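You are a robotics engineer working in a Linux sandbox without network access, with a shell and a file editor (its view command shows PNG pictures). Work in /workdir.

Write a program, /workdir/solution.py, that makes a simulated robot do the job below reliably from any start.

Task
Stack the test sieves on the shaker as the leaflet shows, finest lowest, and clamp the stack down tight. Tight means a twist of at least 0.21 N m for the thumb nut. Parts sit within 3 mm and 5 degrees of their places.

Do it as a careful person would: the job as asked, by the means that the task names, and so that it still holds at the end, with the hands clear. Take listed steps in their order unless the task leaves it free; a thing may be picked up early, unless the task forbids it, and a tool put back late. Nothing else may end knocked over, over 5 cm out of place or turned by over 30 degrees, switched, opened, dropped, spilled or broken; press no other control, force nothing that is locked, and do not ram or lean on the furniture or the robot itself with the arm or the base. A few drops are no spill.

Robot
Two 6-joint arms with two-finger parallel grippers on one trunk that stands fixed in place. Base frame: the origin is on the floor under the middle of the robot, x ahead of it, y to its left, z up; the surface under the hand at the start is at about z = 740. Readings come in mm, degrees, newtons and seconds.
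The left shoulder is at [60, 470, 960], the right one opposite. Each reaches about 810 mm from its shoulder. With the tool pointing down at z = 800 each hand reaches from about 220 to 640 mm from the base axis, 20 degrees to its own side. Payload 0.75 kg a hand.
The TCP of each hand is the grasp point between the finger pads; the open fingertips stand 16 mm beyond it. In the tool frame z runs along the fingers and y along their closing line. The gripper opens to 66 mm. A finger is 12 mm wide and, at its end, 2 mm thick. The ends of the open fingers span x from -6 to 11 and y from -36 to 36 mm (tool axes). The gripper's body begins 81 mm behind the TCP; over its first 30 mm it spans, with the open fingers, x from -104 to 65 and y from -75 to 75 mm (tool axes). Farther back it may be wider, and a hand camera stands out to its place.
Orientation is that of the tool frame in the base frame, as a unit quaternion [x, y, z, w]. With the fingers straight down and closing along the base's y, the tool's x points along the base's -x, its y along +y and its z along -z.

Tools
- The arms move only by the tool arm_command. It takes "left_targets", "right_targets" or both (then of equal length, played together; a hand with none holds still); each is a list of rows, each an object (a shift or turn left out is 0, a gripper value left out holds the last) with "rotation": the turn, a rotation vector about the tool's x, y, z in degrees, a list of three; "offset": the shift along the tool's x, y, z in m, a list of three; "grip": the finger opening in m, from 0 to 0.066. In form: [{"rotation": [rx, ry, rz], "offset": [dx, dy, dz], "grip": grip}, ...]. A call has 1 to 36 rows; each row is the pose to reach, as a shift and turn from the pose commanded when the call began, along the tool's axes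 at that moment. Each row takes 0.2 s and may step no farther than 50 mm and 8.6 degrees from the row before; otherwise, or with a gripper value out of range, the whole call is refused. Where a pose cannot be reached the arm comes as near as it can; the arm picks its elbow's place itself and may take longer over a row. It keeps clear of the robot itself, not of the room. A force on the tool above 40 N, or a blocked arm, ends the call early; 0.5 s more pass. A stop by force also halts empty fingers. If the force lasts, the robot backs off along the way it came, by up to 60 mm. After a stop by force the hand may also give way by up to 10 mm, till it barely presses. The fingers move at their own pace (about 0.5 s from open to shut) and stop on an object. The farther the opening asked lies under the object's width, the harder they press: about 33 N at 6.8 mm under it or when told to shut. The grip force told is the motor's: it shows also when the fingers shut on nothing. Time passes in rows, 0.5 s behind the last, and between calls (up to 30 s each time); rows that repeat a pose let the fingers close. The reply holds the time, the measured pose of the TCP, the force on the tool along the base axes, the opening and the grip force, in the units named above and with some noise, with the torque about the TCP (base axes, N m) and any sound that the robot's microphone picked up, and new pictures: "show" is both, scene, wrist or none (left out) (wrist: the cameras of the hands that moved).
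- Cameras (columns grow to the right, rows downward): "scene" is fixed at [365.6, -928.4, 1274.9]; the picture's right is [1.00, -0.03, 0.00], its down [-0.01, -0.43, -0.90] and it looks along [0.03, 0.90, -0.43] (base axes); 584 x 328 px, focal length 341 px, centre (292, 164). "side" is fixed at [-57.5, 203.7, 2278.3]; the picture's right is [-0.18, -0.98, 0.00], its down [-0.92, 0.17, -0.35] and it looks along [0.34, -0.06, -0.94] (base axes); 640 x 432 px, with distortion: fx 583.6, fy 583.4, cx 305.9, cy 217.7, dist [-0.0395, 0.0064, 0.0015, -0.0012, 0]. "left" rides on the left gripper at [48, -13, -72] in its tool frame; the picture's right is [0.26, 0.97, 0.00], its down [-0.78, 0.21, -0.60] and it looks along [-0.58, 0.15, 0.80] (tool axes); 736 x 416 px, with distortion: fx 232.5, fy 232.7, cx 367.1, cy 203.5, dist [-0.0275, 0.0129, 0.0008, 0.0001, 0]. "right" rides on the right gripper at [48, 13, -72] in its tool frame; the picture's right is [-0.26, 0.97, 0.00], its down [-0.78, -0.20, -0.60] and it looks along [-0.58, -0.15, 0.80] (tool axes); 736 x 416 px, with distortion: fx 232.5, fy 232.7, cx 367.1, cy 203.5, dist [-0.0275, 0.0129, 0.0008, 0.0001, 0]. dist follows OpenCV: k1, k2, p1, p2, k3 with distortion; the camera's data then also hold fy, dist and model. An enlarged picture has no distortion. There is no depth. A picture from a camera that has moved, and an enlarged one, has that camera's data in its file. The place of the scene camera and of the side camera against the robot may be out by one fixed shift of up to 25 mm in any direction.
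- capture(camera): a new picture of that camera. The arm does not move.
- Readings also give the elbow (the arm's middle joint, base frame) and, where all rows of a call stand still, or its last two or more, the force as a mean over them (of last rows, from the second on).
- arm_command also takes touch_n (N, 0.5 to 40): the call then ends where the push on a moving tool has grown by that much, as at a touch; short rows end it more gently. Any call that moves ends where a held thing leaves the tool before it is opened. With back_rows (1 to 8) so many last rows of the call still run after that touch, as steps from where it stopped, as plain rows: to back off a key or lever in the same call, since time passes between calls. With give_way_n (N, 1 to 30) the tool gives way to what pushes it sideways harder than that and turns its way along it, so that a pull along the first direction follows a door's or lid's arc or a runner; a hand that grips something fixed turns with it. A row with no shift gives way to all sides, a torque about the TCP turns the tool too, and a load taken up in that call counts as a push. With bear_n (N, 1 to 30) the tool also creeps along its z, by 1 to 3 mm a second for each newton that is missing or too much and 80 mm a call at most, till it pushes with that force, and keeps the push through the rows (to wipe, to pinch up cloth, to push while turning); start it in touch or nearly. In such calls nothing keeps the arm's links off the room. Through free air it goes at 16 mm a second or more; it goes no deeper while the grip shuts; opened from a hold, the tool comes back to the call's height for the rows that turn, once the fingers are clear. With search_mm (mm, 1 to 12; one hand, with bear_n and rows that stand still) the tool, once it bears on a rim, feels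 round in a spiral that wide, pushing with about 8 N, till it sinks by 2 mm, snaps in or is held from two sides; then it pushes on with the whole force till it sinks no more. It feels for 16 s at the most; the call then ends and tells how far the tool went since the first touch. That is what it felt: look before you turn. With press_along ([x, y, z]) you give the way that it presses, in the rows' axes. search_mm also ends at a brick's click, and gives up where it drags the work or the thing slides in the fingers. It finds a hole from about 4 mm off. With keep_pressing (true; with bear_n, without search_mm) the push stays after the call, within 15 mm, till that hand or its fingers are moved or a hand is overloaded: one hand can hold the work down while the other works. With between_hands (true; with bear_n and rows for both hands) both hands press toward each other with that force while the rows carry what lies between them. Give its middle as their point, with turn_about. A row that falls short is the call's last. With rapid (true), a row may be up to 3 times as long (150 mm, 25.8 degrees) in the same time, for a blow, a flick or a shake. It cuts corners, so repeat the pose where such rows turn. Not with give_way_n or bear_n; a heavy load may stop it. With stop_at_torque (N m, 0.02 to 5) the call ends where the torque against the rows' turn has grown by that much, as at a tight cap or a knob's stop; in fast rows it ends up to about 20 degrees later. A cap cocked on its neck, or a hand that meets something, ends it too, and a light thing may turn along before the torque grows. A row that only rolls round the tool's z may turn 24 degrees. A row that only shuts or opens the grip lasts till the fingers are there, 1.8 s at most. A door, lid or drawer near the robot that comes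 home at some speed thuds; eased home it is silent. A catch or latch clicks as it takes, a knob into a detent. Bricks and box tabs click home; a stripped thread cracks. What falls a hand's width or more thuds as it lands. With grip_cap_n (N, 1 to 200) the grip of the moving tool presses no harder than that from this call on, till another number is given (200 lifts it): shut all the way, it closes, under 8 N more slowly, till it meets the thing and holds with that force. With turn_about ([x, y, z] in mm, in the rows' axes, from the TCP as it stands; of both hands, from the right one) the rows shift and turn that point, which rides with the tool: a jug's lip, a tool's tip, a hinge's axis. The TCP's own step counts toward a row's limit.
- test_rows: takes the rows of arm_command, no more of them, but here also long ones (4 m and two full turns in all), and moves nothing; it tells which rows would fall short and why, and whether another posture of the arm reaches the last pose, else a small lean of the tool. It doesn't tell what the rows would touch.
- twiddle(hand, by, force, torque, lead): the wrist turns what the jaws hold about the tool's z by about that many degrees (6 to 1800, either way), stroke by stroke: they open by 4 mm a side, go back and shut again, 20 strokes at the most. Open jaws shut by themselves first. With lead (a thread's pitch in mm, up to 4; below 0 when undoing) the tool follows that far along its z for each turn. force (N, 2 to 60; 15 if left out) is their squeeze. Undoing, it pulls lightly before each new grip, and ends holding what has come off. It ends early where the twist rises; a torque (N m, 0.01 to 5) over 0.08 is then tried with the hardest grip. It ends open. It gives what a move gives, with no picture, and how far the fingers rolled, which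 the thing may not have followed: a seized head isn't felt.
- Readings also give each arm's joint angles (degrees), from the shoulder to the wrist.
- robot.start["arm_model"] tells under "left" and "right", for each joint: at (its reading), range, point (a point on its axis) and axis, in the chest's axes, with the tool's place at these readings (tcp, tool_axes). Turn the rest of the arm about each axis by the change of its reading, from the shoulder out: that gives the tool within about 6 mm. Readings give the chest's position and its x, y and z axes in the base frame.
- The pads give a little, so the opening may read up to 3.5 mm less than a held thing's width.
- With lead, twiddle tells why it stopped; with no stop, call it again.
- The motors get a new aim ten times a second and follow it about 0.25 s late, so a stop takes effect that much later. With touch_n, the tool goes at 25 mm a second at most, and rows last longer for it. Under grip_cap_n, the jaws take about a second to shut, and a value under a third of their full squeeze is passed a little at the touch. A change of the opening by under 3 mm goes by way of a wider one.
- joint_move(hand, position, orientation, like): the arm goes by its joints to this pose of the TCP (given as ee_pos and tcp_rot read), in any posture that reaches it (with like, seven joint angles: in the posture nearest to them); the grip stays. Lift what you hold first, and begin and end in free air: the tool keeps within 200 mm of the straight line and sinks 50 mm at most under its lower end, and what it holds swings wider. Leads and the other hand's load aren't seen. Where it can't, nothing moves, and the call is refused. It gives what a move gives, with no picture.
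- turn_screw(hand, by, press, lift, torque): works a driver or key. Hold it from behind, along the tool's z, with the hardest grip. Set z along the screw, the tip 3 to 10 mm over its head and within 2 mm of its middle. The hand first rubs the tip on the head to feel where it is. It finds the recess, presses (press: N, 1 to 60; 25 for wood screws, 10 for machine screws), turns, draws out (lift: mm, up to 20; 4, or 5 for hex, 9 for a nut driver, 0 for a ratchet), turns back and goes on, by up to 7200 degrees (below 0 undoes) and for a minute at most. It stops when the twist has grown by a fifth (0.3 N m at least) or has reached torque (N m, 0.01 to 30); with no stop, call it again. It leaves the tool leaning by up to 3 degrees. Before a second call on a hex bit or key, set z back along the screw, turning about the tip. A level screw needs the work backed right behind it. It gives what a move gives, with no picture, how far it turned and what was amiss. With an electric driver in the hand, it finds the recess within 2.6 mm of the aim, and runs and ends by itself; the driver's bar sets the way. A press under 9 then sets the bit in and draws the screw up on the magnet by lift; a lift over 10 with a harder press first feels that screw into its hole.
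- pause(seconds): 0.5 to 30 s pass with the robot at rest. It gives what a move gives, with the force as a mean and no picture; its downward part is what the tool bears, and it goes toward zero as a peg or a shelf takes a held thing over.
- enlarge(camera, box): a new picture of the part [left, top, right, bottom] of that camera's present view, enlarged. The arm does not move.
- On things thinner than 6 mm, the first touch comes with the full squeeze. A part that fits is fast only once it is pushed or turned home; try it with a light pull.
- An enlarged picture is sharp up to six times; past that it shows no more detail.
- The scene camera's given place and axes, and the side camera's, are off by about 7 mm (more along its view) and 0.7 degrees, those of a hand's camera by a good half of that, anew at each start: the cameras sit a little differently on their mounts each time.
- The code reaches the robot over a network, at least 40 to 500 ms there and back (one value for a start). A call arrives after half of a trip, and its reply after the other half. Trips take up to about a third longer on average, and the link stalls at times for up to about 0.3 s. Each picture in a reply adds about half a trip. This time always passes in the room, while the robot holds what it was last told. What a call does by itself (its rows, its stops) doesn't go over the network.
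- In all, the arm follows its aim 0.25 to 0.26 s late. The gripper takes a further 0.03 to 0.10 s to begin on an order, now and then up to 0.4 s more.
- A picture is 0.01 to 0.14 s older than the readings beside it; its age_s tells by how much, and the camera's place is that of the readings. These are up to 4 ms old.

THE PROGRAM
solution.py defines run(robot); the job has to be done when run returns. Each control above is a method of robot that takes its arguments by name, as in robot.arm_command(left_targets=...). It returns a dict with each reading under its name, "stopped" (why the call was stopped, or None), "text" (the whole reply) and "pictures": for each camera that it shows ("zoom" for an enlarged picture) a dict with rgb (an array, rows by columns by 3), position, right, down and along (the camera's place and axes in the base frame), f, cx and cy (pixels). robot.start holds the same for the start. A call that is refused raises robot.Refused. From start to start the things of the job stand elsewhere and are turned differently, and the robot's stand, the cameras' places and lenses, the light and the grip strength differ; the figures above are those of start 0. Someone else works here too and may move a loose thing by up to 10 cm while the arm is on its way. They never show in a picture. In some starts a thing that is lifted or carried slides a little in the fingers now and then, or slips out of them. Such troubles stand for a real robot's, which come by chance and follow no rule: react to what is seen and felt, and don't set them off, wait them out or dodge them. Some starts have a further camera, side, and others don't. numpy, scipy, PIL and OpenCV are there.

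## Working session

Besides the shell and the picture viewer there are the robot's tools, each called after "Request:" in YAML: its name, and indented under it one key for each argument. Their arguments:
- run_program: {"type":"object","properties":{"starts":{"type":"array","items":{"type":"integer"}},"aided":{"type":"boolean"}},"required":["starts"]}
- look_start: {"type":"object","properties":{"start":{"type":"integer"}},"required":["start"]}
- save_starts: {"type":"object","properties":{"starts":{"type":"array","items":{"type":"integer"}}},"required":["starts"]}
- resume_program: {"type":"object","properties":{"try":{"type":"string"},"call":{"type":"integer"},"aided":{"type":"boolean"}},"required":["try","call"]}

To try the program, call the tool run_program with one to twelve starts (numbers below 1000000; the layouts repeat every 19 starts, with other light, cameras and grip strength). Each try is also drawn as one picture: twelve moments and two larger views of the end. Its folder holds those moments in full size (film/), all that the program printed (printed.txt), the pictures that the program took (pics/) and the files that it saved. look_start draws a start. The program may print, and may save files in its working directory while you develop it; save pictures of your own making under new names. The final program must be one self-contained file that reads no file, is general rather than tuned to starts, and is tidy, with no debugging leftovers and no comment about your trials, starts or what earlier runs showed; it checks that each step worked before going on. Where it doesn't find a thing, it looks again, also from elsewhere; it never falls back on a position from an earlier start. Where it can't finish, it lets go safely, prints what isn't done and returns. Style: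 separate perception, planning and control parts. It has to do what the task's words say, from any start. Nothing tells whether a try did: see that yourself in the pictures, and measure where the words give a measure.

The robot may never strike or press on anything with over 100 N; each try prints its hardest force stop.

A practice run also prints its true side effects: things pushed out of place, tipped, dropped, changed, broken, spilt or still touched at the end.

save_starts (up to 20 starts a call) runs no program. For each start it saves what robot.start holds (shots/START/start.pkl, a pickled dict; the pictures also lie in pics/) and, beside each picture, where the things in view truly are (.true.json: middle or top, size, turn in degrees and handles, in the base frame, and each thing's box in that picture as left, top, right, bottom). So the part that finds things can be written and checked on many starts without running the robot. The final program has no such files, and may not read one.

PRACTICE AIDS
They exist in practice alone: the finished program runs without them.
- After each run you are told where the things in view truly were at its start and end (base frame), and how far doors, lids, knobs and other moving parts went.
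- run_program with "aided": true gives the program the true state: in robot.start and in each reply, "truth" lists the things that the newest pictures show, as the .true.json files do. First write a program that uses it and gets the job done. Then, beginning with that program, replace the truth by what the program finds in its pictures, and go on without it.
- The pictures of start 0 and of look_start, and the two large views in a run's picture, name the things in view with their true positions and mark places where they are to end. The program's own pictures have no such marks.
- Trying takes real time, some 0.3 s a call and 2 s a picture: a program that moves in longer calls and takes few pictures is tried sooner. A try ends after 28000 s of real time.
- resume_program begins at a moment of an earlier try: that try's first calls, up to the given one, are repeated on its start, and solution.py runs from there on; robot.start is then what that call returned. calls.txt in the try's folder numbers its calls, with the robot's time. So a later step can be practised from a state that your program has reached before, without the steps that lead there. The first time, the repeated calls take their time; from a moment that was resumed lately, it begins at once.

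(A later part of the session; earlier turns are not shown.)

Request:
run_program:
  starts: [98,99,100,102,103,104,105,108,110,111,113]

```text
start 98: the program ran to its end; ended at 1043 s after 622 calls; force stops 0; side effects: none; picture: runs/041_start98/film.png
truly, at the start (base frame, mm): catch pan middle [501.0, 372.0, 752.0], turned 35.0 degrees; test sieve middle [379.0, -148.0, 752.0], turned 30.0 degrees; test sieve middle [349.0, 175.0, 752.0], turned 37.0 degrees; test sieve middle [698.0, -174.0, 752.0], turned -161.0 degrees; test sieve middle [607.0, 191.0, 752.0], turned -119.0 degrees; test sieve middle [413.0, -315.0, 752.0], turned -46.0 degrees; test sieve middle [339.0, 415.0, 752.0], turned -72.0 degrees; test sieve middle [536.0, -167.0, 752.0], turned 149.0 degrees; sieve cover middle [462.0, 505.0, 753.0], turned 129.0 degrees; clamp yoke middle [589.0, -385.0, 747.0], turned 24.0 degrees; thumb nut middle [331.0, -47.0, 749.0], turned 71.0 degrees; thumb nut middle [354.0, 50.0, 749.0], turned 173.0 degrees
truly, at the end (base frame, mm): catch pan middle [490.0, 40.0, 798.0], turned -85.0 degrees; test sieve middle [490.0, 40.0, 816.0], turned 87.0 degrees; test sieve middle [491.0, 40.0, 834.0], turned 156.0 degrees; test sieve middle [490.0, 40.0, 852.0], turned 81.0 degrees; test sieve middle [490.0, 40.0, 870.0], turned -92.0 degrees; test sieve middle [491.0, 41.0, 887.0], turned -91.0 degrees; test sieve middle [490.0, 41.0, 905.0], turned 169.0 degrees; test sieve middle [490.0, 41.0, 923.0], turned 88.0 degrees; sieve cover middle [491.0, 41.0, 943.0], turned 39.0 degrees; clamp yoke middle [490.0, 39.0, 965.0], turned 90.0 degrees; thumb nut middle [490.0, -38.0, 981.0], turned 62.0 degrees; thumb nut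 middle [490.0, 118.0, 981.0], turned 164.0 degrees
The sieves are stacked and clamped.

start 99: the program ran to its end; ended at 1009 s after 628 calls; force stops 0; side effects: none; picture: runs/041_start99/film.png
truly, at the start (base frame, mm): catch pan middle [573.0, 351.0, 752.0], turned 81.0 degrees; test sieve middle [291.0, 99.0, 752.0], turned -125.0 degrees; test sieve middle [343.0, 441.0, 752.0], turned 53.0 degrees; test sieve middle [373.0, -80.0, 752.0], turned 95.0 degrees; test sieve middle [586.0, 241.0, 752.0], turned -23.0 degrees; test sieve middle [445.0, -310.0, 752.0], turned 90.0 degrees; test sieve middle [445.0, 251.0, 752.0], turned -116.0 degrees; test sieve middle [636.0, -135.0, 752.0], turned -128.0 degrees; sieve cover middle [528.0, 486.0, 753.0], turned 72.0 degrees; clamp yoke middle [423.0, -469.0, 747.0], turned 35.0 degrees; thumb nut middle [323.0, 194.0, 749.0], turned -132.0 degrees; thumb nut middle [482.0, -159.0, 749.0], turned 89.0 degrees
truly, at the end (base frame, mm): catch pan middle [490.0, 39.0, 798.0], turned 6.0 degrees; test sieve middle [490.0, 39.0, 816.0], turned 113.0 degrees; test sieve middle [490.0, 38.0, 834.0], turned 87.0 degrees; test sieve middle [491.0, 39.0, 852.0], turned 90.0 degrees; test sieve middle [491.0, 40.0, 870.0], turned -91.0 degrees; test sieve middle [491.0, 39.0, 887.0], turned -91.0 degrees; test sieve middle [492.0, 39.0, 905.0], turned -92.0 degrees; test sieve middle [492.0, 39.0, 923.0], turned -93.0 degrees; sieve cover middle [492.0, 39.0, 943.0], turned -3.0 degrees; clamp yoke middle [490.0, 39.0, 965.0], turned 89.0 degrees; thumb nut middle [490.0, 118.0, 981.0], turned 169.0 degrees; thumb nut middle [490.0, -38.0, 981.0], turned 52.0 degrees
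The sieves are stacked and clamped.

start 100: the program ran to its end; ended at 1030 s after 648 calls; force stops 0; side effects: none; picture: runs/041_start100/film.png
truly, at the start (base frame, mm): catch pan middle [514.0, 487.0, 752.0], turned 2.0 degrees; test sieve middle [341.0, 112.0, 752.0], turned 70.0 degrees; test sieve middle [465.0, 353.0, 752.0], turned -162.0 degrees; test sieve middle [356.0, -337.0, 752.0], turned -61.0 degrees; test sieve middle [351.0, 299.0, 752.0], turned -160.0 degrees; test sieve middle [346.0, -157.0, 752.0], turned -78.0 degrees; test sieve middle [373.0, 520.0, 752.0], turned 130.0 degrees; test sieve middle [603.0, -6.0, 752.0], turned 171.0 degrees; sieve cover middle [574.0, 613.0, 753.0], turned 66.0 degrees; clamp yoke middle [545.0, -204.0, 747.0], turned -41.0 degrees; thumb nut middle [604.0, 296.0, 749.0], turned 76.0 degrees; thumb nut middle [397.0, -59.0, 749.0], turned 170.0 degrees
truly, at the end (base frame, mm): catch pan middle [490.0, 141.0, 798.0], turned -27.0 degrees; test sieve middle [491.0, 141.0, 816.0], turned 91.0 degrees; test sieve middle [491.0, 141.0, 834.0], turned 90.0 degrees; test sieve middle [492.0, 142.0, 852.0], turned -96.0 degrees; test sieve middle [492.0, 142.0, 870.0], turned -91.0 degrees; test sieve middle [492.0, 142.0, 887.0], turned -64.0 degrees; test sieve middle [491.0, 142.0, 905.0], turned 91.0 degrees; test sieve middle [491.0, 141.0, 923.0], turned -86.0 degrees; sieve cover middle [491.0, 141.0, 943.0], turned 6.0 degrees; clamp yoke middle [490.0, 139.0, 965.0], turned 91.0 degrees; thumb nut middle [490.0, 218.0, 981.0], turned 23.0 degrees; thumb nut middle [490.0, 62.0, 981.0], turned 161.0 degrees
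The sieves are stacked and clamped.

start 102: the program ran to its end; ended at 1037 s after 631 calls; force stops 0; side effects: none; picture: runs/041_start102/film.png
truly, at the start (base frame, mm): catch pan middle [547.0, 415.0, 752.0], turned 109.0 degrees; test sieve middle [304.0, -15.0, 752.0], turned -114.0 degrees; test sieve middle [387.0, 238.0, 752.0], turned 159.0 degrees; test sieve middle [622.0, -201.0, 752.0], turned -137.0 degrees; test sieve middle [586.0, 271.0, 752.0], turned 30.0 degrees; test sieve middle [318.0, -232.0, 752.0], turned 5.0 degrees; test sieve middle [342.0, 499.0, 752.0], turned -119.0 degrees; test sieve middle [617.0, -76.0, 752.0], turned 106.0 degrees; sieve cover middle [513.0, 531.0, 753.0], turned 80.0 degrees; clamp yoke middle [447.0, -384.0, 747.0], turned -16.0 degrees; thumb nut middle [419.0, -62.0, 749.0], turned 155.0 degrees; thumb nut middle [399.0, -210.0, 749.0], turned -137.0 degrees
truly, at the end (base frame, mm): catch pan middle [490.0, 90.0, 798.0], turned 16.0 degrees; test sieve middle [491.0, 90.0, 816.0], turned 137.0 degrees; test sieve middle [491.0, 90.0, 834.0], turned 117.0 degrees; test sieve middle [491.0, 90.0, 852.0], turned -90.0 degrees; test sieve middle [490.0, 91.0, 870.0], turned 90.0 degrees; test sieve middle [491.0, 91.0, 887.0], turned 91.0 degrees; test sieve middle [491.0, 91.0, 905.0], turned 90.0 degrees; test sieve middle [491.0, 91.0, 923.0], turned 82.0 degrees; sieve cover middle [490.0, 91.0, 943.0], turned 20.0 degrees; clamp yoke middle [490.0, 90.0, 965.0], turned 90.0 degrees; thumb nut middle [490.0, 168.0, 981.0], turned 174.0 degrees; thumb nut middle [490.0, 12.0, 981.0], turned 159.0 degrees
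The sieves are stacked and clamped.

start 103: the program ran to its end; ended at 994 s after 600 calls; force stops 0; side effects: none; picture: runs/041_start103/film.png
truly, at the start (base frame, mm): catch pan middle [411.0, 390.0, 752.0], turned 22.0 degrees; test sieve middle [418.0, -134.0, 752.0], turned 87.0 degrees; test sieve middle [329.0, 213.0, 752.0], turned 2.0 degrees; test sieve middle [584.0, -279.0, 752.0], turned -99.0 degrees; test sieve middle [484.0, 263.0, 752.0], turned 71.0 degrees; test sieve middle [319.0, -268.0, 752.0], turned -178.0 degrees; test sieve middle [337.0, 82.0, 752.0], turned 104.0 degrees; test sieve middle [564.0, -158.0, 752.0], turned -69.0 degrees; sieve cover middle [561.0, 401.0, 753.0], turned 13.0 degrees; clamp yoke middle [395.0, -382.0, 747.0], turned 22.0 degrees; thumb nut middle [362.0, -54.0, 749.0], turned 23.0 degrees; thumb nut middle [308.0, -188.0, 749.0], turned 132.0 degrees
truly, at the end (base frame, mm): catch pan middle [490.0, 39.0, 798.0], turned 116.0 degrees; test sieve middle [491.0, 39.0, 816.0], turned 97.0 degrees; test sieve middle [491.0, 40.0, 834.0], turned 90.0 degrees; test sieve middle [490.0, 40.0, 852.0], turned -93.0 degrees; test sieve middle [490.0, 40.0, 870.0], turned 90.0 degrees; test sieve middle [490.0, 40.0, 887.0], turned 85.0 degrees; test sieve middle [490.0, 40.0, 905.0], turned 87.0 degrees; test sieve middle [490.0, 40.0, 923.0], turned -96.0 degrees; sieve cover middle [489.0, 40.0, 943.0], turned 28.0 degrees; clamp yoke middle [490.0, 40.0, 965.0], turned 89.0 degrees; thumb nut middle [490.0, 118.0, 981.0], turned -17.0 degrees; thumb nut middle [490.0, -38.0, 981.0], turned 45.0 degrees
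The sieves are stacked and clamped.

start 104: the program ran to its end; ended at 1172 s after 745 calls; force stops 0; side effects: none; picture: runs/041_start104/film.png
truly, at the start (base frame, mm): catch pan middle [491.0, 422.0, 752.0], turned 12.0 degrees; test sieve middle [412.0, -94.0, 752.0], turned -10.0 degrees; test sieve middle [335.0, 219.0, 752.0], turned 173.0 degrees; test sieve middle [513.0, -415.0, 752.0], turned -51.0 degrees; test sieve middle [521.0, 299.0, 752.0], turned 34.0 degrees; test sieve middle [630.0, -256.0, 752.0], turned -102.0 degrees; test sieve middle [359.0, 406.0, 752.0], turned -151.0 degrees; test sieve middle [597.0, -88.0, 752.0], turned -9.0 degrees; sieve cover middle [535.0, 567.0, 753.0], turned 93.0 degrees; clamp yoke middle [340.0, -369.0, 747.0], turned 65.0 degrees; thumb nut middle [340.0, 14.0, 749.0], turned -59.0 degrees; thumb nut middle [311.0, 134.0, 749.0], turned -84.0 degrees
truly, at the end (base frame, mm): catch pan middle [490.0, 91.0, 798.0], turned -63.0 degrees; test sieve middle [490.0, 91.0, 816.0], turned -86.0 degrees; test sieve middle [491.0, 91.0, 834.0], turned 142.0 degrees; test sieve middle [490.0, 91.0, 852.0], turned 91.0 degrees; test sieve middle [484.0, 91.0, 874.0], turned -97.0 degrees; test sieve middle [630.0, -256.0, 752.0], turned -102.0 degrees; test sieve middle [359.0, 406.0, 752.0], turned -151.0 degrees; test sieve middle [597.0, -88.0, 752.0], turned -9.0 degrees; sieve cover middle [535.0, 567.0, 753.0], turned 93.0 degrees; clamp yoke middle [340.0, -369.0, 747.0], turned 65.0 degrees; thumb nut middle [340.0, 14.0, 749.0], turned -59.0 degrees; thumb nut middle [311.0, 134.0, 749.0], turned -84.0 degrees
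Not finished: the yellow is not to be seen. Left: yellow not in place, orange not in place, red not in place, black not in place, cover not in place, yoke not in place, first nut not in place, second nut not in place, first nut not tight, second nut not tight.

start 105: the program ran to its end; ended at 1068 s after 660 calls; force stops 0; side effects: none; picture: runs/041_start105/film.png
truly, at the start (base frame, mm): catch pan middle [644.0, 410.0, 752.0], turned 136.0 degrees; test sieve middle [450.0, -28.0, 752.0], turned 115.0 degrees; test sieve middle [409.0, 328.0, 752.0], turned -160.0 degrees; test sieve middle [703.0, -299.0, 752.0], turned 156.0 degrees; test sieve middle [523.0, 417.0, 752.0], turned -179.0 degrees; test sieve middle [421.0, -162.0, 752.0], turned -101.0 degrees; test sieve middle [480.0, 529.0, 752.0], turned -164.0 degrees; test sieve middle [607.0, -106.0, 752.0], turned -157.0 degrees; sieve cover middle [635.0, 580.0, 753.0], turned 161.0 degrees; clamp yoke middle [519.0, -386.0, 747.0], turned -23.0 degrees; thumb nut middle [480.0, 171.0, 749.0], turned -104.0 degrees; thumb nut middle [437.0, 110.0, 749.0], turned 9.0 degrees
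truly, at the end (base frame, mm): catch pan middle [590.0, 140.0, 798.0], turned 90.0 degrees; test sieve middle [590.0, 139.0, 816.0], turned 88.0 degrees; test sieve middle [589.0, 139.0, 834.0], turned -90.0 degrees; test sieve middle [590.0, 139.0, 852.0], turned 100.0 degrees; test sieve middle [589.0, 139.0, 870.0], turned 88.0 degrees; test sieve middle [589.0, 139.0, 887.0], turned -98.0 degrees; test sieve middle [589.0, 139.0, 905.0], turned 87.0 degrees; test sieve middle [588.0, 139.0, 923.0], turned 96.0 degrees; sieve cover middle [588.0, 139.0, 943.0], turned 117.0 degrees; clamp yoke middle [590.0, 140.0, 965.0], turned -90.0 degrees; thumb nut middle [590.0, 218.0, 981.0], turned -159.0 degrees; thumb nut middle [590.0, 62.0, 981.0], turned -58.0 degrees
The sieves are stacked and clamped.

start 108: the program ran to its end; ended at 1121 s after 730 calls; force stops 0; side effects: none; picture: runs/041_start108/film.png
truly, at the start (base frame, mm): catch pan middle [552.0, 404.0, 752.0], turned 80.0 degrees; test sieve middle [420.0, -133.0, 752.0], turned -69.0 degrees; test sieve middle [381.0, 109.0, 752.0], turned -68.0 degrees; test sieve middle [626.0, -301.0, 752.0], turned 4.0 degrees; test sieve middle [626.0, 210.0, 752.0], turned 103.0 degrees; test sieve middle [465.0, -261.0, 752.0], turned -82.0 degrees; test sieve middle [354.0, 283.0, 752.0], turned 7.0 degrees; test sieve middle [720.0, -169.0, 752.0], turned -128.0 degrees; sieve cover middle [416.0, 455.0, 753.0], turned 93.0 degrees; clamp yoke middle [391.0, -442.0, 747.0], turned -97.0 degrees; thumb nut middle [527.0, 292.0, 749.0], turned 180.0 degrees; thumb nut middle [362.0, -47.0, 749.0], turned -100.0 degrees
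truly, at the end (base frame, mm): catch pan middle [540.0, 39.0, 798.0], turned -10.0 degrees; test sieve middle [540.0, 39.0, 816.0], turned -90.0 degrees; test sieve middle [541.0, 39.0, 834.0], turned -84.0 degrees; test sieve middle [540.0, 38.0, 852.0], turned 89.0 degrees; test sieve middle [540.0, 38.0, 870.0], turned 87.0 degrees; test sieve middle [539.0, 37.0, 887.0], turned 91.0 degrees; test sieve middle [539.0, 37.0, 905.0], turned 90.0 degrees; test sieve middle [539.0, 36.0, 923.0], turned -93.0 degrees; sieve cover middle [540.0, 35.0, 943.0], turned 93.0 degrees; clamp yoke middle [540.0, 39.0, 965.0], turned -90.0 degrees; thumb nut middle [540.0, 118.0, 981.0], turned 171.0 degrees; thumb nut middle [540.0, -38.0, 981.0], turned -84.0 degrees
The sieves are stacked and clamped.

start 110: the program ran to its end; ended at 1124 s after 654 calls; force stops 0; side effects: none; picture: runs/041_start110/film.png
truly, at the start (base frame, mm): catch pan middle [599.0, 447.0, 752.0], turned -92.0 degrees; test sieve middle [382.0, 156.0, 752.0], turned 10.0 degrees; test sieve middle [391.0, 22.0, 752.0], turned -29.0 degrees; test sieve middle [458.0, -104.0, 752.0], turned -110.0 degrees; test sieve middle [666.0, 270.0, 752.0], turned -115.0 degrees; test sieve middle [387.0, -219.0, 752.0], turned 165.0 degrees; test sieve middle [449.0, 394.0, 752.0], turned -96.0 degrees; test sieve middle [644.0, -53.0, 752.0], turned 82.0 degrees; sieve cover middle [432.0, 520.0, 753.0], turned 168.0 degrees; clamp yoke middle [558.0, -303.0, 747.0], turned -179.0 degrees; thumb nut middle [351.0, 279.0, 749.0], turned -171.0 degrees; thumb nut middle [531.0, 289.0, 749.0], turned 177.0 degrees
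truly, at the end (base frame, mm): catch pan middle [539.0, 90.0, 798.0], turned -1.0 degrees; test sieve middle [539.0, 90.0, 816.0], turned 147.0 degrees; test sieve middle [540.0, 90.0, 834.0], turned 90.0 degrees; test sieve middle [540.0, 91.0, 852.0], turned -87.0 degrees; test sieve middle [540.0, 91.0, 870.0], turned -94.0 degrees; test sieve middle [540.0, 90.0, 887.0], turned -87.0 degrees; test sieve middle [540.0, 89.0, 905.0], turned 91.0 degrees; test sieve middle [540.0, 89.0, 923.0], turned 96.0 degrees; sieve cover middle [540.0, 89.0, 943.0], turned 62.0 degrees; clamp yoke middle [540.0, 89.0, 965.0], turned -90.0 degrees; thumb nut middle [540.0, 12.0, 981.0], turned 94.0 degrees; thumb nut middle [540.0, 168.0, 981.0], turned 139.0 degrees
The sieves are stacked and clamped.

start 111: the program ran to its end; ended at 1230 s after 905 calls; force stops 0; side effects: none; picture: runs/041_start111/film.png
truly, at the start (base frame, mm): catch pan middle [526.0, 218.0, 752.0], turned -141.0 degrees; test sieve middle [425.0, -151.0, 752.0], turned -128.0 degrees; test sieve middle [351.0, 199.0, 752.0], turned 80.0 degrees; test sieve middle [488.0, -268.0, 752.0], turned -101.0 degrees; test sieve middle [543.0, 466.0, 752.0], turned 17.0 degrees; test sieve middle [367.0, -290.0, 752.0], turned -83.0 degrees; test sieve middle [329.0, 399.0, 752.0], turned 20.0 degrees; test sieve middle [654.0, -149.0, 752.0], turned 140.0 degrees; sieve cover middle [436.0, 445.0, 753.0], turned 1.0 degrees; clamp yoke middle [595.0, -366.0, 747.0], turned 97.0 degrees; thumb nut middle [328.0, 71.0, 749.0], turned -153.0 degrees; thumb nut middle [333.0, 11.0, 749.0], turned -30.0 degrees
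truly, at the end (base frame, mm): catch pan middle [490.0, 39.0, 798.0], turned 9.0 degrees; test sieve middle [489.0, 39.0, 816.0], turned -88.0 degrees; test sieve middle [489.0, 39.0, 834.0], turned -146.0 degrees; test sieve middle [490.0, 39.0, 852.0], turned -87.0 degrees; test sieve middle [491.0, 39.0, 870.0], turned 90.0 degrees; test sieve middle [491.0, 39.0, 888.0], turned 93.0 degrees; test sieve middle [492.0, 39.0, 906.0], turned 90.0 degrees; test sieve middle [491.0, 39.0, 924.0], turned 83.0 degrees; sieve cover middle [393.0, 130.0, 775.0], turned -62.0 degrees; clamp yoke middle [595.0, -366.0, 747.0], turned 97.0 degrees; thumb nut middle [328.0, 71.0, 749.0], turned -153.0 degrees; thumb nut middle [333.0, 11.0, 749.0], turned -30.0 degrees
Not finished: the cover is not to be seen. Left: cover not in place, yoke not in place, first nut not in place, second nut not in place, first nut not tight, second nut not tight.

start 113: the program ran to its end; ended at 1086 s after 671 calls; force stops 0; side effects: none; picture: runs/041_start113/film.png
truly, at the start (base frame, mm): catch pan middle [477.0, 316.0, 752.0], turned -119.0 degrees; test sieve middle [393.0, -102.0, 752.0], turned 134.0 degrees; test sieve middle [394.0, 195.0, 752.0], turned -25.0 degrees; test sieve middle [638.0, -221.0, 752.0], turned 57.0 degrees; test sieve middle [629.0, 249.0, 752.0], turned -88.0 degrees; test sieve middle [481.0, -247.0, 752.0], turned -73.0 degrees; test sieve middle [362.0, 388.0, 752.0], turned 96.0 degrees; test sieve middle [517.0, -128.0, 752.0], turned 27.0 degrees; sieve cover middle [524.0, 487.0, 753.0], turned 44.0 degrees; clamp yoke middle [607.0, -403.0, 747.0], turned -179.0 degrees; thumb nut middle [420.0, 5.0, 749.0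], turned -109.0 degrees; thumb nut middle [362.0, 41.0, 749.0], turned 159.0 degrees
truly, at the end (base frame, mm): catch pan middle [540.0, 40.0, 798.0], turned 59.0 degrees; test sieve middle [540.0, 39.0, 816.0], turned 88.0 degrees; test sieve middle [540.0, 39.0, 834.0], turned -92.0 degrees; test sieve middle [539.0, 39.0, 852.0], turned 91.0 degrees; test sieve middle [540.0, 39.0, 870.0], turned -91.0 degrees; test sieve middle [541.0, 38.0, 887.0], turned -94.0 degrees; test sieve middle [540.0, 38.0, 905.0], turned -92.0 degrees; test sieve middle [540.0, 39.0, 923.0], turned 88.0 degrees; sieve cover middle [539.0, 38.0, 943.0], turned -60.0 degrees; clamp yoke middle [540.0, 39.0, 965.0], turned 89.0 degrees; thumb nut middle [540.0, -38.0, 981.0], turned -71.0 degrees; thumb nut middle [540.0, 118.0, 981.0], turned -178.0 degrees
The sieves are stacked and clamped.
```

```bash
cd /workdir; wc -l src/*.py; grep -v "ok odd 0" tmp/mockA.txt; wc -l tmp/mockA.txt; ps aux | grep mock | head; ls runs | tail -15
```

```text
   128 src/a_base.py
   277 src/b_models.py
   140 src/c_belief.py
   159 src/d_vision.py
   233 src/e_scene.py
   392 src/f_plan.py
   215 src/g_control.py
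   537 src/h_job.py
  2081 total
43 L5 ok odd 1 worst 7 81s ['TROUBLE no free way for the arm @ stack>insert>go>travel>route']
55 L17 FAIL no free way to draw the black out odd 7 worst 7 41s ['TROUBLE no free way to draw the black out @ stack>take>fetch>rake_out>raking']
28 tmp/mockA.txt
agent    10300  0.0  0.0   4320  2664 ?        S    03:49   0:00 grep mock
039_start52
040_start51
040_start52
040_start55
041_start100
041_start102
041_start103
041_start104
041_start105
041_start108
041_start110
041_start111
041_start113
041_start98
041_start99
```

```bash
cd /workdir; cat src/a_base.py src/b_models.py src/c_belief.py
```

```text
"""Stacks the test sieves on the shaker and clamps the stack down.

Parts: geometry, models, perception, planning, control and the job itself.
Lengths are in mm, angles in radians, poses are 4 x 4 matrices. A part's frame
lies in the middle of its top face, with z up.
"""
import itertools
import math
from contextlib import contextmanager, suppress

import cv2
import numpy as np
from numpy.linalg import inv, norm
from scipy.ndimage import gaussian_filter1d, maximum_filter
from scipy.optimize import minimize
from scipy.spatial.distance import cdist
from scipy.spatial.transform import Rotation

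DEG = math.pi / 180
TABLE_Z = 740.0
HANDS = ("left", "right")
OTHER = {"left": "right", "right": "left"}


class Trouble(Exception):
    """A step did not work out and may be tried again."""


class Stopped(Trouble):
    """The robot ended a move early."""


# ---------------------------------------------------------------- geometry

def shift(x=0.0, y=0.0, z=0.0):
    pose = np.eye(4)
    pose[:3, 3] = x, y, z
    return pose


def turn_y(angle):
    c, s = math.cos(angle), math.sin(angle)
    return np.array([[c, 0, s, 0], [0, 1, 0, 0], [-s, 0, c, 0], [0, 0, 0, 1.0]])


def turn_z(angle):
    c, s = math.cos(angle), math.sin(angle)
    return np.array([[c, -s, 0, 0], [s, c, 0, 0], [0, 0, 1, 0], [0, 0, 0, 1.0]])


def to_pose(step):
    """The pose given by a shift and a rotation vector."""
    pose = shift(*step[:3])
    pose[:3, :3] = cv2.Rodrigues(np.array(step[3:], float))[0]
    return pose


def to_step(pose):
    return np.r_[pose[:3, 3], Rotation.from_matrix(pose[:3, :3]).as_rotvec()]


def carry(pose, points):
    return points @ pose[:3, :3].T + pose[:3, 3]


def adjoint(pose):
    """Takes a small motion in the axes of pose to the axes that pose is given in."""
    out = np.zeros((6, 6))
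    out[:3, :3] = out[3:, 3:] = pose[:3, :3]
    out[:3, 3:] = np.cross(pose[:3, 3], pose[:3, :3].T).T
    return out


def blend(a, b, share):
    return a @ to_pose(share * to_step(inv(a) @ b))


def wrap(angle, period=2 * math.pi):
    return (angle + period / 2) % period - period / 2


def heading(pose):
    return math.atan2(pose[1, 0], pose[0, 0])


def tilt(pose):
    return math.acos(np.clip(pose[2, 2], -1, 1))


def toward(angle):
    return np.array([math.cos(angle), math.sin(angle), 0])


def upright(x, y, z, yaw=0.0):
    return shift(x, y, z) @ turn_z(yaw)


def tool_down(yaw, lean=0.0):
    """Fingers down. The camera is on the side opposite to yaw; lean lowers that side."""
    return turn_z(yaw) @ turn_y(math.pi - lean)


# Convex solids are arrays of planes: outward normal and offset.

def block(low, high):
    return np.r_[np.c_[np.eye(3), -np.array(high, float)], np.c_[-np.eye(3), low]]


def prism(radius, low, high, y=0.0, sides=20):
    a = np.arange(sides) * 2 * math.pi / sides
    walls = np.c_[np.cos(a), np.sin(a), 0 * a, -radius * math.cos(math.pi / sides) - y * np.sin(a)]
    return np.r_[walls, [[0, 0, 1, -high], [0, 0, -1, low]]]


def distance_to(solid, points):
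    return (points @ solid[:, :3].T + solid[:, 3]).max(1)


def hidden_by(solid, points, eye, margin):
    """Which points the solid, grown by margin, hides from the eye."""
    a = points @ solid[:, :3].T + solid[:, 3] - margin
    b = solid[:, :3] @ eye + solid[:, 3] - margin
    t = a / np.where(abs(a - b) < 1e-9, 1e-9, a - b)
    enter = np.where(a > 0, np.where(b > 0, 2, t), 0).max(1)
    leave = np.where((a <= 0) & (b > 0), t, 1).min(1)
    return enter < leave


# ------------------------------------------------------------------ models
# An edge is an array of rows: a point and the edge's direction there. A part's shape gives its
# edges and solids, the angle after which it looks the same (period, 0 if round), how far a fit of
# it is trusted (doubt), how it is gripped, and how deep it sinks into its seat (entry).

def circle(radius, z, count, x=0.0, y=0.0):
    a = (np.arange(count) + 0.5) * 2 * math.pi / count
    c, s = np.cos(a), np.sin(a)
    return np.c_[x + radius * c, y + radius * s, z + 0 * a, -s, c, 0 * a]


def line(a, b, count):
    a, b = np.array(a, float), np.array(b, float)
    share = (np.arange(count)[:, None] + 0.5) / count
    return np.c_[a + share * (b - a), np.tile((b - a) / norm(b - a), (count, 1))]


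def outline(half_x, half_y, z, spacing):
    corners = [(half_x, half_y, z), (-half_x, half_y, z), (-half_x, -half_y, z), (half_x, -half_y, z)]
    return np.vstack([line(corners[i - 1], corners[i], max(3, int(math.dist(corners[i - 1], corners[i]) / spacing)))
                      for i in range(4)])


def facing(edge, eye):
    """The part of an anticlockwise edge whose wall faces the eye."""
    sight = eye - edge[:, :3]
    return edge[sight[:, 0] * edge[:, 4] - sight[:, 1] * edge[:, 3] > 0.05 * norm(sight, axis=1)]


def seen_into(edge, eye, radius):
    """The part of a sunken edge that shows through the round opening at z = 0."""
    share = -edge[:, 2:3] / (eye[2] - edge[:, 2:3])
    return edge[norm(edge[:, :2] + share * (eye[:2] - edge[:, :2]), axis=1) < radius]


def not_behind(solids, edge, eye):
    for solid in solids:
        edge = edge[~hidden_by(solid, edge[:, :3], eye, -0.5)]
    return edge


def flanks(radius, low, high, count, eye, y=0.0):
    """The two outlines of an upright cylinder."""
    reach = math.hypot(eye[0], eye[1] - y)
    if reach < radius + 0.25 * abs(eye[2] - high):
        return np.zeros((0, 6))
    a = math.atan2(eye[1] - y, eye[0]) + np.array([-1, 1]) * math.acos(radius / reach)
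    return np.vstack([line((u, v, low), (u, v, high), count)
                      for u, v in zip(radius * np.cos(a), y + radius * np.sin(a))])


def chamfered(radius, size, count, eye, outward=1):
    """The top edge of a wall, outside (1) or inside (-1), where its chamfer shows."""
    low, high = circle(radius, -size, count), circle(radius - outward * size, 0, count)
    normal = np.c_[outward * low[:, :2] / radius, np.ones(count)]
    return np.where((((eye - low[:, :3]) * normal).sum(1) > 0)[:, None], low, high)


class Sieve:
    radius, bore, pitch, height = 38.5, 36.0, 18.0, 24.0
    floor, chamfer, label = (32.8, -16.0), 0.45, 22 * DEG
    period, doubt = 0.0, 0.15
    solids = [prism(radius, -pitch, 0)]
    stencil = np.r_[circle(radius, 0, 120), circle(bore, 0, 120)]
    pinch, width, opening, entry = (37.25, 0, -6.0), 2.5, 20.0, 6.0
    settling = 1, 1, 2, 2.5, 2.5, 1
    twists, leans = (-math.pi / 2, math.pi / 2), (0, 7, 14, 21, 28, 35, 42, 48, -10, -20, -35, -45)

    def edges(self, eye):
        return np.vstack([chamfered(self.radius, self.chamfer, 64, eye), chamfered(self.bore, self.chamfer, 64, eye, -1),
                          seen_into(circle(*self.floor, 40), eye, self.bore - 0.7),
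                          facing(circle(self.radius, -self.pitch, 48), eye),
                          flanks(self.radius, -self.pitch + 2, -2, 4, eye)])


class Pan(Sieve):
    floor, chamfer = (36.0, -14.5), 0.3


class Cover:
    radius, knob, pitch, height = 38.5, 12.0, 21.0, 27.0
    disc = -18.0
    period, doubt = 0.0, 0.2
    solids = [prism(radius, -pitch, disc), prism(knob, disc, 0)]
    stencil = np.r_[circle(radius, disc, 240)]
    pinch, width, opening, entry = (0, 0, -8.0), 24.0, 44.0, 6.0
    settling = 1, 1, 2, 2.5, 2.5, 1
    twists, leans = (0,), (0, 8, 16, 24, 30, 36, 42)

    def edges(self, eye):
        return np.vstack([not_behind(self.solids[1:], circle(self.radius, self.disc, 72), eye), circle(self.knob, 0, 36),
                          facing(circle(self.radius, -self.pitch, 48), eye),
                          facing(circle(self.knob, self.disc, 24), eye),
                          flanks(self.knob, self.disc + 1, -1, 7, eye)])


class Yoke:
    radius, half_width, height, pitch, span, hole = 95.0, 12.0, 14.0, 14.0, 78.0, 4.9
    period, doubt = math.pi, 0.2
    solids = [block((-radius, -half_width, -height), (radius, half_width, 0))]
    stencil = np.r_[outline(radius, half_width, 0, 3), outline(radius, half_width, 0, 0.7)[:34],
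                    -outline(radius, half_width, 0, 0.7)[:34]]
    pinch, width, opening, entry = (0, 0, -5.5), 24.0, 44.0, 26.0
    settling = 1, 1, 2, 2.5, 2.5, 1
    twists, leans = (0,), (0, 8, 16, 24, 30, 35, -24, -32, -40, -46)

    def edges(self, eye):
        near, far = (0, -self.height) if eye[2] > -self.height / 2 else (-self.height, 0)
        return np.vstack([outline(self.radius, self.half_width, near, 3.5),
                          facing(outline(self.radius, self.half_width, far, 6), eye),
                          circle(self.hole, near, 16, self.span), circle(self.hole, near, 16, -self.span)])


class Nut:
    radius, height, wheel, hole, lead = 16.0, 18.0, 12.0, 4.3, 1.25
    period, doubt = 0.0, 0.2
    solids = [prism(radius, -wheel, 0), prism(8.5, -height, -wheel)]
    stencil = np.r_[circle(radius - 0.5, 0, 60), circle(hole, 0, 16)]
    pinch, width, opening, entry = (0, 0, -6.0), 32.0, 50.0, 4.5
    settling = 0.5, 0.5, 1.5, 3, 3, 1
    twists, leans = (0,), (0, 8, 16, 24, 30, 36, 42, 47, -24, -32, -40)

    def edges(self, eye):
        return np.vstack([chamfered(self.radius, 1.05, 48, eye), circle(self.hole, 0, 24),
                          facing(circle(self.radius, -self.wheel, 36), eye),
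                          flanks(self.radius + 0.25, 1 - self.wheel, -2, 6, eye)])


class Shaker:
    """Its frame lies in the middle of the deck."""
    radius, height, deck = 110.0, 45.5, (49.5, 94.6)
    ring, span, post, shoulder, stud, tip = 6.5, 78.0, 7.5, 172.0, 4.0, 198.0
    period, doubt = math.pi, 0.25
    solids = [block((-72, -107, -height), (72, 107, -2)),
              prism(post, 0, shoulder, span, 10), prism(post, 0, shoulder, -span, 10),
              prism(stud, shoulder, tip, span, 10), prism(stud, shoulder, tip, -span, 10),
              block((-12, -135, -height), (12, 135, -37))]
    stencil = np.r_[outline(*deck, 0, 3), circle(36, ring, 60), circle(40, ring, 60)]

    def edges(self, eye):
        flat = np.r_[outline(*self.deck, 0, 7), circle(36, self.ring, 32), circle(40, self.ring, 32)]
        found = [not_behind(self.solids[1:], flat, eye)]
        for y in (-self.span, self.span):
            found += [flanks(self.post, 6, self.shoulder - 2, 22, eye, y), circle(self.post - 0.2, self.shoulder, 14, 0, y),
                      flanks(self.stud - 0.3, self.shoulder + 4, self.tip - 2, 6, eye, y)]
        return np.vstack(found)


class Stud:
    """The threaded end of one of the shaker's posts, in the shaker's frame."""
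    radius, period, doubt = 40.0, math.pi, 0.15

    def __init__(self, y):
        self.y = y

    def edges(self, eye):
        return flanks(Shaker.stud - 0.3, Shaker.shoulder + 2, Shaker.tip - 1.5, 36, eye, self.y)


class Fingers:
    """The two fingers in the tool frame."""
    tip, near, far, thickness = 14.0, 8.2, -1.7, 2.09
    pinch = shift((near + far) / 2, 0, tip - 5)
    radius, period, doubt = 33.0, 2 * math.pi, 0.1

    def __init__(self, opening):
        self.half = opening / 2 - 0.08
        self.solids = []
        for side in (-1, 1):
            planes = np.array([[0, 0, 1, -self.tip], [0, 0, -1, -81], [0, -side, 0, self.half],
                               [0, side, 0.47, -self.half - self.thickness - 0.47 * self.tip],
                               [1, 0, 0.23, -self.near - 0.23 * self.tip], [-1, 0, 0.38, self.far - 0.38 * self.tip]])
            self.solids.append(planes / norm(planes[:, :3], axis=1)[:, None])

    def edges(self, eye):
        found = []
        for side in (-1, 1):
            near, far = np.array([[self.near, side * self.half, self.tip], [self.far, side * self.half, self.tip]])
            ridge = near + (0, side * self.thickness, 0)
            outer, inner = np.array([[0.203, side * 0.442, -1], [-0.351, side * 0.099, -1]])
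            found += [line(near - (1, 0, 0), far + (1, 0, 0), 8), line(ridge + 1.5 * outer, ridge + 38 * outer, 20),
                      line(far + 1.5 * inner, far + 42 * inner, 20)]
        return np.vstack(found)


class Hook:
    """A wide, shallow grip on a far ring: one finger goes into it, and draws it to the other.

    Its frame lies at that finger, aside from the ring's middle.
    """
    aside, swerve = 24.0, 20
    pinch, opening = (34.0, 0, -1.5), 66.0
    twists, leans = Sieve.twists, range(-48, 49, 8)


class Rake:
    """The yoke, gripped near one end and swung down between the fingers, so that it lengthens them."""
    pinch, opening, light_grip = (-66.0, 0, -6.5), Yoke.opening, 4
    twists, leans = (0,), (-16, -8, 0, 8, 16, 24, 32)
    tip, slack = np.array([Yoke.radius, 0, -Yoke.height]), 10.0
    raised, raised_lean = 60 * DEG, 33 * DEG

    @classmethod
    def stood(cls, pose, angle):
        """The yoke's pose when it is raised about its tip by this angle."""
        return pose @ shift(*cls.tip) @ turn_y(angle) @ shift(*-cls.tip)

    @classmethod
    def arc(cls, tool, pose, angle, lean):
        """The tool's poses while it raises the yoke from pose by this angle, and itself leans by so much more."""
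        pinch = (inv(pose) @ tool @ Fingers.pinch)[:3, 3]
        return [shift(*carry(cls.stood(pose, share * angle), pinch) - carry(pose, pinch))
                @ tool @ Fingers.pinch @ turn_y(-share * lean) @ inv(Fingers.pinch) for share in np.linspace(0, 1, 13)]

    @classmethod
    def behind(cls, part, course, pitch, skew):
        """The yoke's pose for drawing a round part along course: its tip is just off the table, its underside faces the part."""
        pose = turn_z(course + math.pi) @ turn_y(pitch) @ turn_z(skew)
        brim = part.pose[:3, 3] - part.shape.radius * toward(course) + (0, 0, part.shape.stencil[0, 2])
        rise = TABLE_Z + 3 + Yoke.half_width * abs(pose[2, 1])
        face = cls.tip + ((brim[2] - rise) / pose[2, 0], 0, 0)
        return shift(*brim - cls.slack * toward(course) - carry(pose, face)) @ pose


class Chain:
    """Kinematics of one arm: waist, shoulder, elbow, forearm roll, wrist pitch and hand roll."""
    LOW = np.array([-120, -80, 12, -120, 8, -171]) * DEG
    HIGH = np.array([120, 81, 150, 120, 124, 171]) * DEG
    SIGN = np.array([-1, 1, 1, -1, 1, -1])

    def __init__(self, model, chest):
        points = np.array(model["point"])
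        self.shoulder = points[1] + chest
        self.upper, self.fore = math.dist(points[1], points[3]), math.dist(points[3], points[5])
        self.hand = math.dist(points[5], model["tcp"])

    def frames(self, q):
        """The frame behind each joint, and the tool's."""
        out = [shift(*self.shoulder) @ turn_z(-q[0])]
        for link in (turn_y(q[1]), shift(z=self.upper) @ turn_y(q[2]), shift(z=self.fore) @ turn_z(-q[3]),
                     turn_y(q[4]), turn_z(-q[5]), shift(z=self.hand)):
            out.append(out[-1] @ link)
        return np.array(out)

    def tool(self, q):
        return self.frames(q)[-1]

    def bones(self, q):
        """Points along the forearm and the hand."""
        elbow, wrist, tool = self.frames(q)[[2, 3, 6], :3, 3]
        return np.r_[np.linspace(elbow, wrist, 7), np.linspace(wrist, tool, 5)[1:]]

    def twists(self, frames):
        """How each joint moves the tool, one column a joint."""
        axes = frames[range(6), :3, [2, 1, 1, 2, 1, 2]] * self.SIGN[:, None]
        return np.c_[np.cross(frames[:6, :3, 3], axes), axes].T

    def joints(self, pose):
        """The elbow-up posture for a pose; out of reach, the arm is stretched toward it."""
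        x, y, z = pose[:3, 3] - self.hand * pose[:3, 2] - self.shoulder
        cosine = (x * x + y * y + z * z - self.upper ** 2 - self.fore ** 2) / (2 * self.upper * self.fore)
        elbow = math.acos(max(-1, min(1, cosine)))
        waist = -math.atan2(y, x)
        shoulder = math.atan2(math.hypot(x, y), z) - math.atan2(self.fore * math.sin(elbow),
                                                                self.upper + self.fore * math.cos(elbow))
        r = (turn_z(-waist) @ turn_y(shoulder + elbow))[:3, :3].T @ pose[:3, :3]
        return np.array([waist, shoulder, elbow, -math.atan2(r[1, 2], r[0, 2]),
                         math.acos(max(-1, min(1, r[2, 2]))), -math.atan2(r[2, 1], -r[2, 0])])

    def too_far(self, pose):
        return norm(pose[:3, 3] - self.hand * pose[:3, 2] - self.shoulder) > self.upper + self.fore + 20

    def room(self, q, stretch=0.0):
        """The angle left to the nearest limit, if the shoulder went farther down by stretch."""
        return min((q - self.LOW).min(), (self.HIGH + (0, stretch, 0, 0, 0, 0) - q).min())


# -------------------------------------------------------------- perception

class Body:
    """A thing on the table (holder None, pose in the base frame) or in a hand (pose in its tool frame)."""

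    def __init__(self, name, shape, slot):
        self.name, self.shape, self.slot = name, shape, slot
        self.pose = self.holder = None
        self.placed = self.label_known = False
        self.quality = 0.0


class Belief:
    """One Kalman filter over the poses of all things and the errors of both arms.

    An arm's true pose differs from its readings by an offset, a scale and a sag of the joints, by
    the place of its base, and by a drift that is only the same at nearby poses.
    """
    OFFSET, SCALE, SAG, BASE, DRIFT, MOUNT = (slice(6 * i, 6 * i + 6) for i in range(6))
    SPREAD = np.r_[np.array([1.5, 1.5, 1.5, 3, 3, 3]) * DEG, [0.008] * 6, np.array([0, 1, 1, 1, 1, 0]) * 0.4 * DEG / 300,
                   [6, 6, 6], [0.5 * DEG] * 3, [0.8] * 3, [0.22 * DEG] * 3, [3, 3, 5], [0.6 * DEG] * 3]
    MID_POSTURE = np.array([0, 40, 70, 0, 70, 0]) * DEG

    def __init__(self, chains, mounts, shapes):
        self.chains, self.mounts = chains, mounts
        size = len(self.SPREAD)
        self.slots = {hand: np.arange(size) + size * i for i, hand in enumerate(HANDS)}
        self.errors = {hand: np.zeros(size) for hand in HANDS}
        self.postures, self.openings = {}, {}
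        self.bodies = {name: Body(name, shape, np.arange(6) + 2 * size + 6 * i)
                       for i, (name, shape) in enumerate(shapes.items())}
        self.cov = np.diag(np.r_[self.SPREAD, self.SPREAD, np.zeros(6 * len(shapes))] ** 2)

    def known(self):
        return [body for body in self.bodies.values() if body.pose is not None]

    def _tool(self, hand, q):
        chain, error = self.chains[hand], self.errors[hand]
        frames = chain.frames(q)
        twists = chain.twists(frames)
        lever = twists[2] + np.cross(twists[3:].T, carry(frames[-1], np.array([0, 0, -110.0])))[:, 2]
        away = q - self.MID_POSTURE
        about = shift(*chain.shoulder)
        pose = (about @ to_pose(error[self.BASE]) @ inv(about)
                @ chain.tool(q + error[self.OFFSET] + error[self.SCALE] * away + error[self.SAG] * lever))
        return pose @ to_pose(error[self.DRIFT]), np.c_[twists, twists * away, twists * lever,
                                                        adjoint(about), adjoint(pose), np.zeros((6, 6))]

    def tool(self, hand, q=None):
        """Where the tool truly is, now or in the posture q."""
        return self._tool(hand, self.postures[hand] if q is None else q)[0]

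    def mount(self, hand):
        return self.mounts[hand] @ to_pose(self.errors[hand][self.MOUNT])

    def camera(self, hand):
        return self.tool(hand) @ self.mount(hand)

    def place(self, body):
        return body.pose if body.holder is None else self.tool(body.holder) @ body.pose

    def posture_for(self, hand, goal, rounds=4):
        """The posture to be read when the tool truly is at goal."""
        chain, read = self.chains[hand], goal
        for _ in range(rounds):
            q = chain.joints(read)
            read = chain.tool(q) @ inv(self.tool(hand, q)) @ goal
        return chain.joints(read)

    def moved(self, hand, q):
        if hand in self.postures:
            step = to_step(inv(self.chains[hand].tool(self.postures[hand])) @ self.chains[hand].tool(q))
            keep = math.exp(-norm(step[:3]) / 200 - norm(step[3:]) / (45 * DEG))
            rows = self.slots[hand][self.DRIFT]
            self.errors[hand][self.DRIFT] *= keep
            self.cov[rows] *= keep
            self.cov[:, rows] *= keep
            self.cov[rows, rows] += (1 - keep ** 2) * self.SPREAD[self.DRIFT] ** 2
        self.postures[hand] = q

    def assume(self, body, pose, spread, holder=None):
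        """Forgets what was known of a body's pose.

        The spread, in mm and degrees along its axes, is relative to the holder or else to the shaker.
        """
        body.pose, body.holder = pose, holder
        self.cov[body.slot] = self.cov[:, body.slot] = 0
        shaker = self.bodies["shaker"]
        if holder is None and body is not shaker:
            follow = adjoint(inv(pose) @ shaker.pose)
            self.cov[body.slot] = follow @ self.cov[shaker.slot]
            self.cov[:, body.slot] = self.cov[:, shaker.slot] @ follow.T
        self.loosen(body, spread)

    def loosen(self, body, spread, about=None):
        """Lets a body move by this spread, along its own axes or those of the frame about."""
        motion = np.eye(6) if about is None else adjoint(inv(body.pose) @ about)
        motion = motion * spread * [1, 1, 1, DEG, DEG, DEG]
        self.cov[np.ix_(body.slot, body.slot)] += motion @ motion.T

    def respin(self, body, angle):
        """Turns the frame of a round body about its axis."""
        body.pose = body.pose @ turn_z(angle)
        change = adjoint(turn_z(-angle))
        self.cov[body.slot] = change @ self.cov[body.slot]
        self.cov[:, body.slot] = self.cov[:, body.slot] @ change.T

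    def sight(self, hand, body):
        """A body's pose in a hand's camera, and how it depends on the state."""
        tool, by_arm = self._tool(hand, self.postures[hand])
        camera, place = tool @ self.mount(hand), self.place(body)
        motion = np.zeros((6, len(self.cov)))
        motion[:, self.slots[hand]] -= by_arm
        motion[:, self.slots[hand][self.MOUNT]] -= adjoint(camera)
        if body.holder:
            motion[:, self.slots[body.holder]] += self._tool(body.holder, self.postures[body.holder])[1]
        if body.slot is not None:
            motion[:, body.slot] += adjoint(place)
        return inv(camera) @ place, adjoint(inv(place)) @ motion

    def absorb(self, hand, body, match):
        """Updates the state with a match of the body's edges in that hand's picture."""
        by_size = np.r_[(inv(match.pose)[:3, 3] - match.middle) / match.shape.radius, 0, 0, 0]
        doubt = match.shape.doubt * np.c_[adjoint(shift(*match.middle)) * [1, 1, 1, DEG, DEG, DEG], by_size]
        soften = inv(4 * np.eye(6) + match.information @ doubt @ doubt.T)
        information, pull = soften @ match.information, soften @ match.pull
        total = np.zeros(len(self.cov))
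        for _ in range(3):
            pose, motion = self.sight(hand, body)
            gain = self.cov @ motion.T @ inv(np.eye(6) + information @ motion @ self.cov @ motion.T)
            change = gain @ (pull - information @ (to_step(inv(match.pose) @ pose) - motion @ total)) - total
            total += change
            for side in HANDS:
                self.errors[side] += change[self.slots[side]]
            for other in self.known():
                other.pose = other.pose @ to_pose(change[other.slot])
        self.cov -= gain @ information @ motion @ self.cov
        self.cov = (self.cov + self.cov.T) / 2
```

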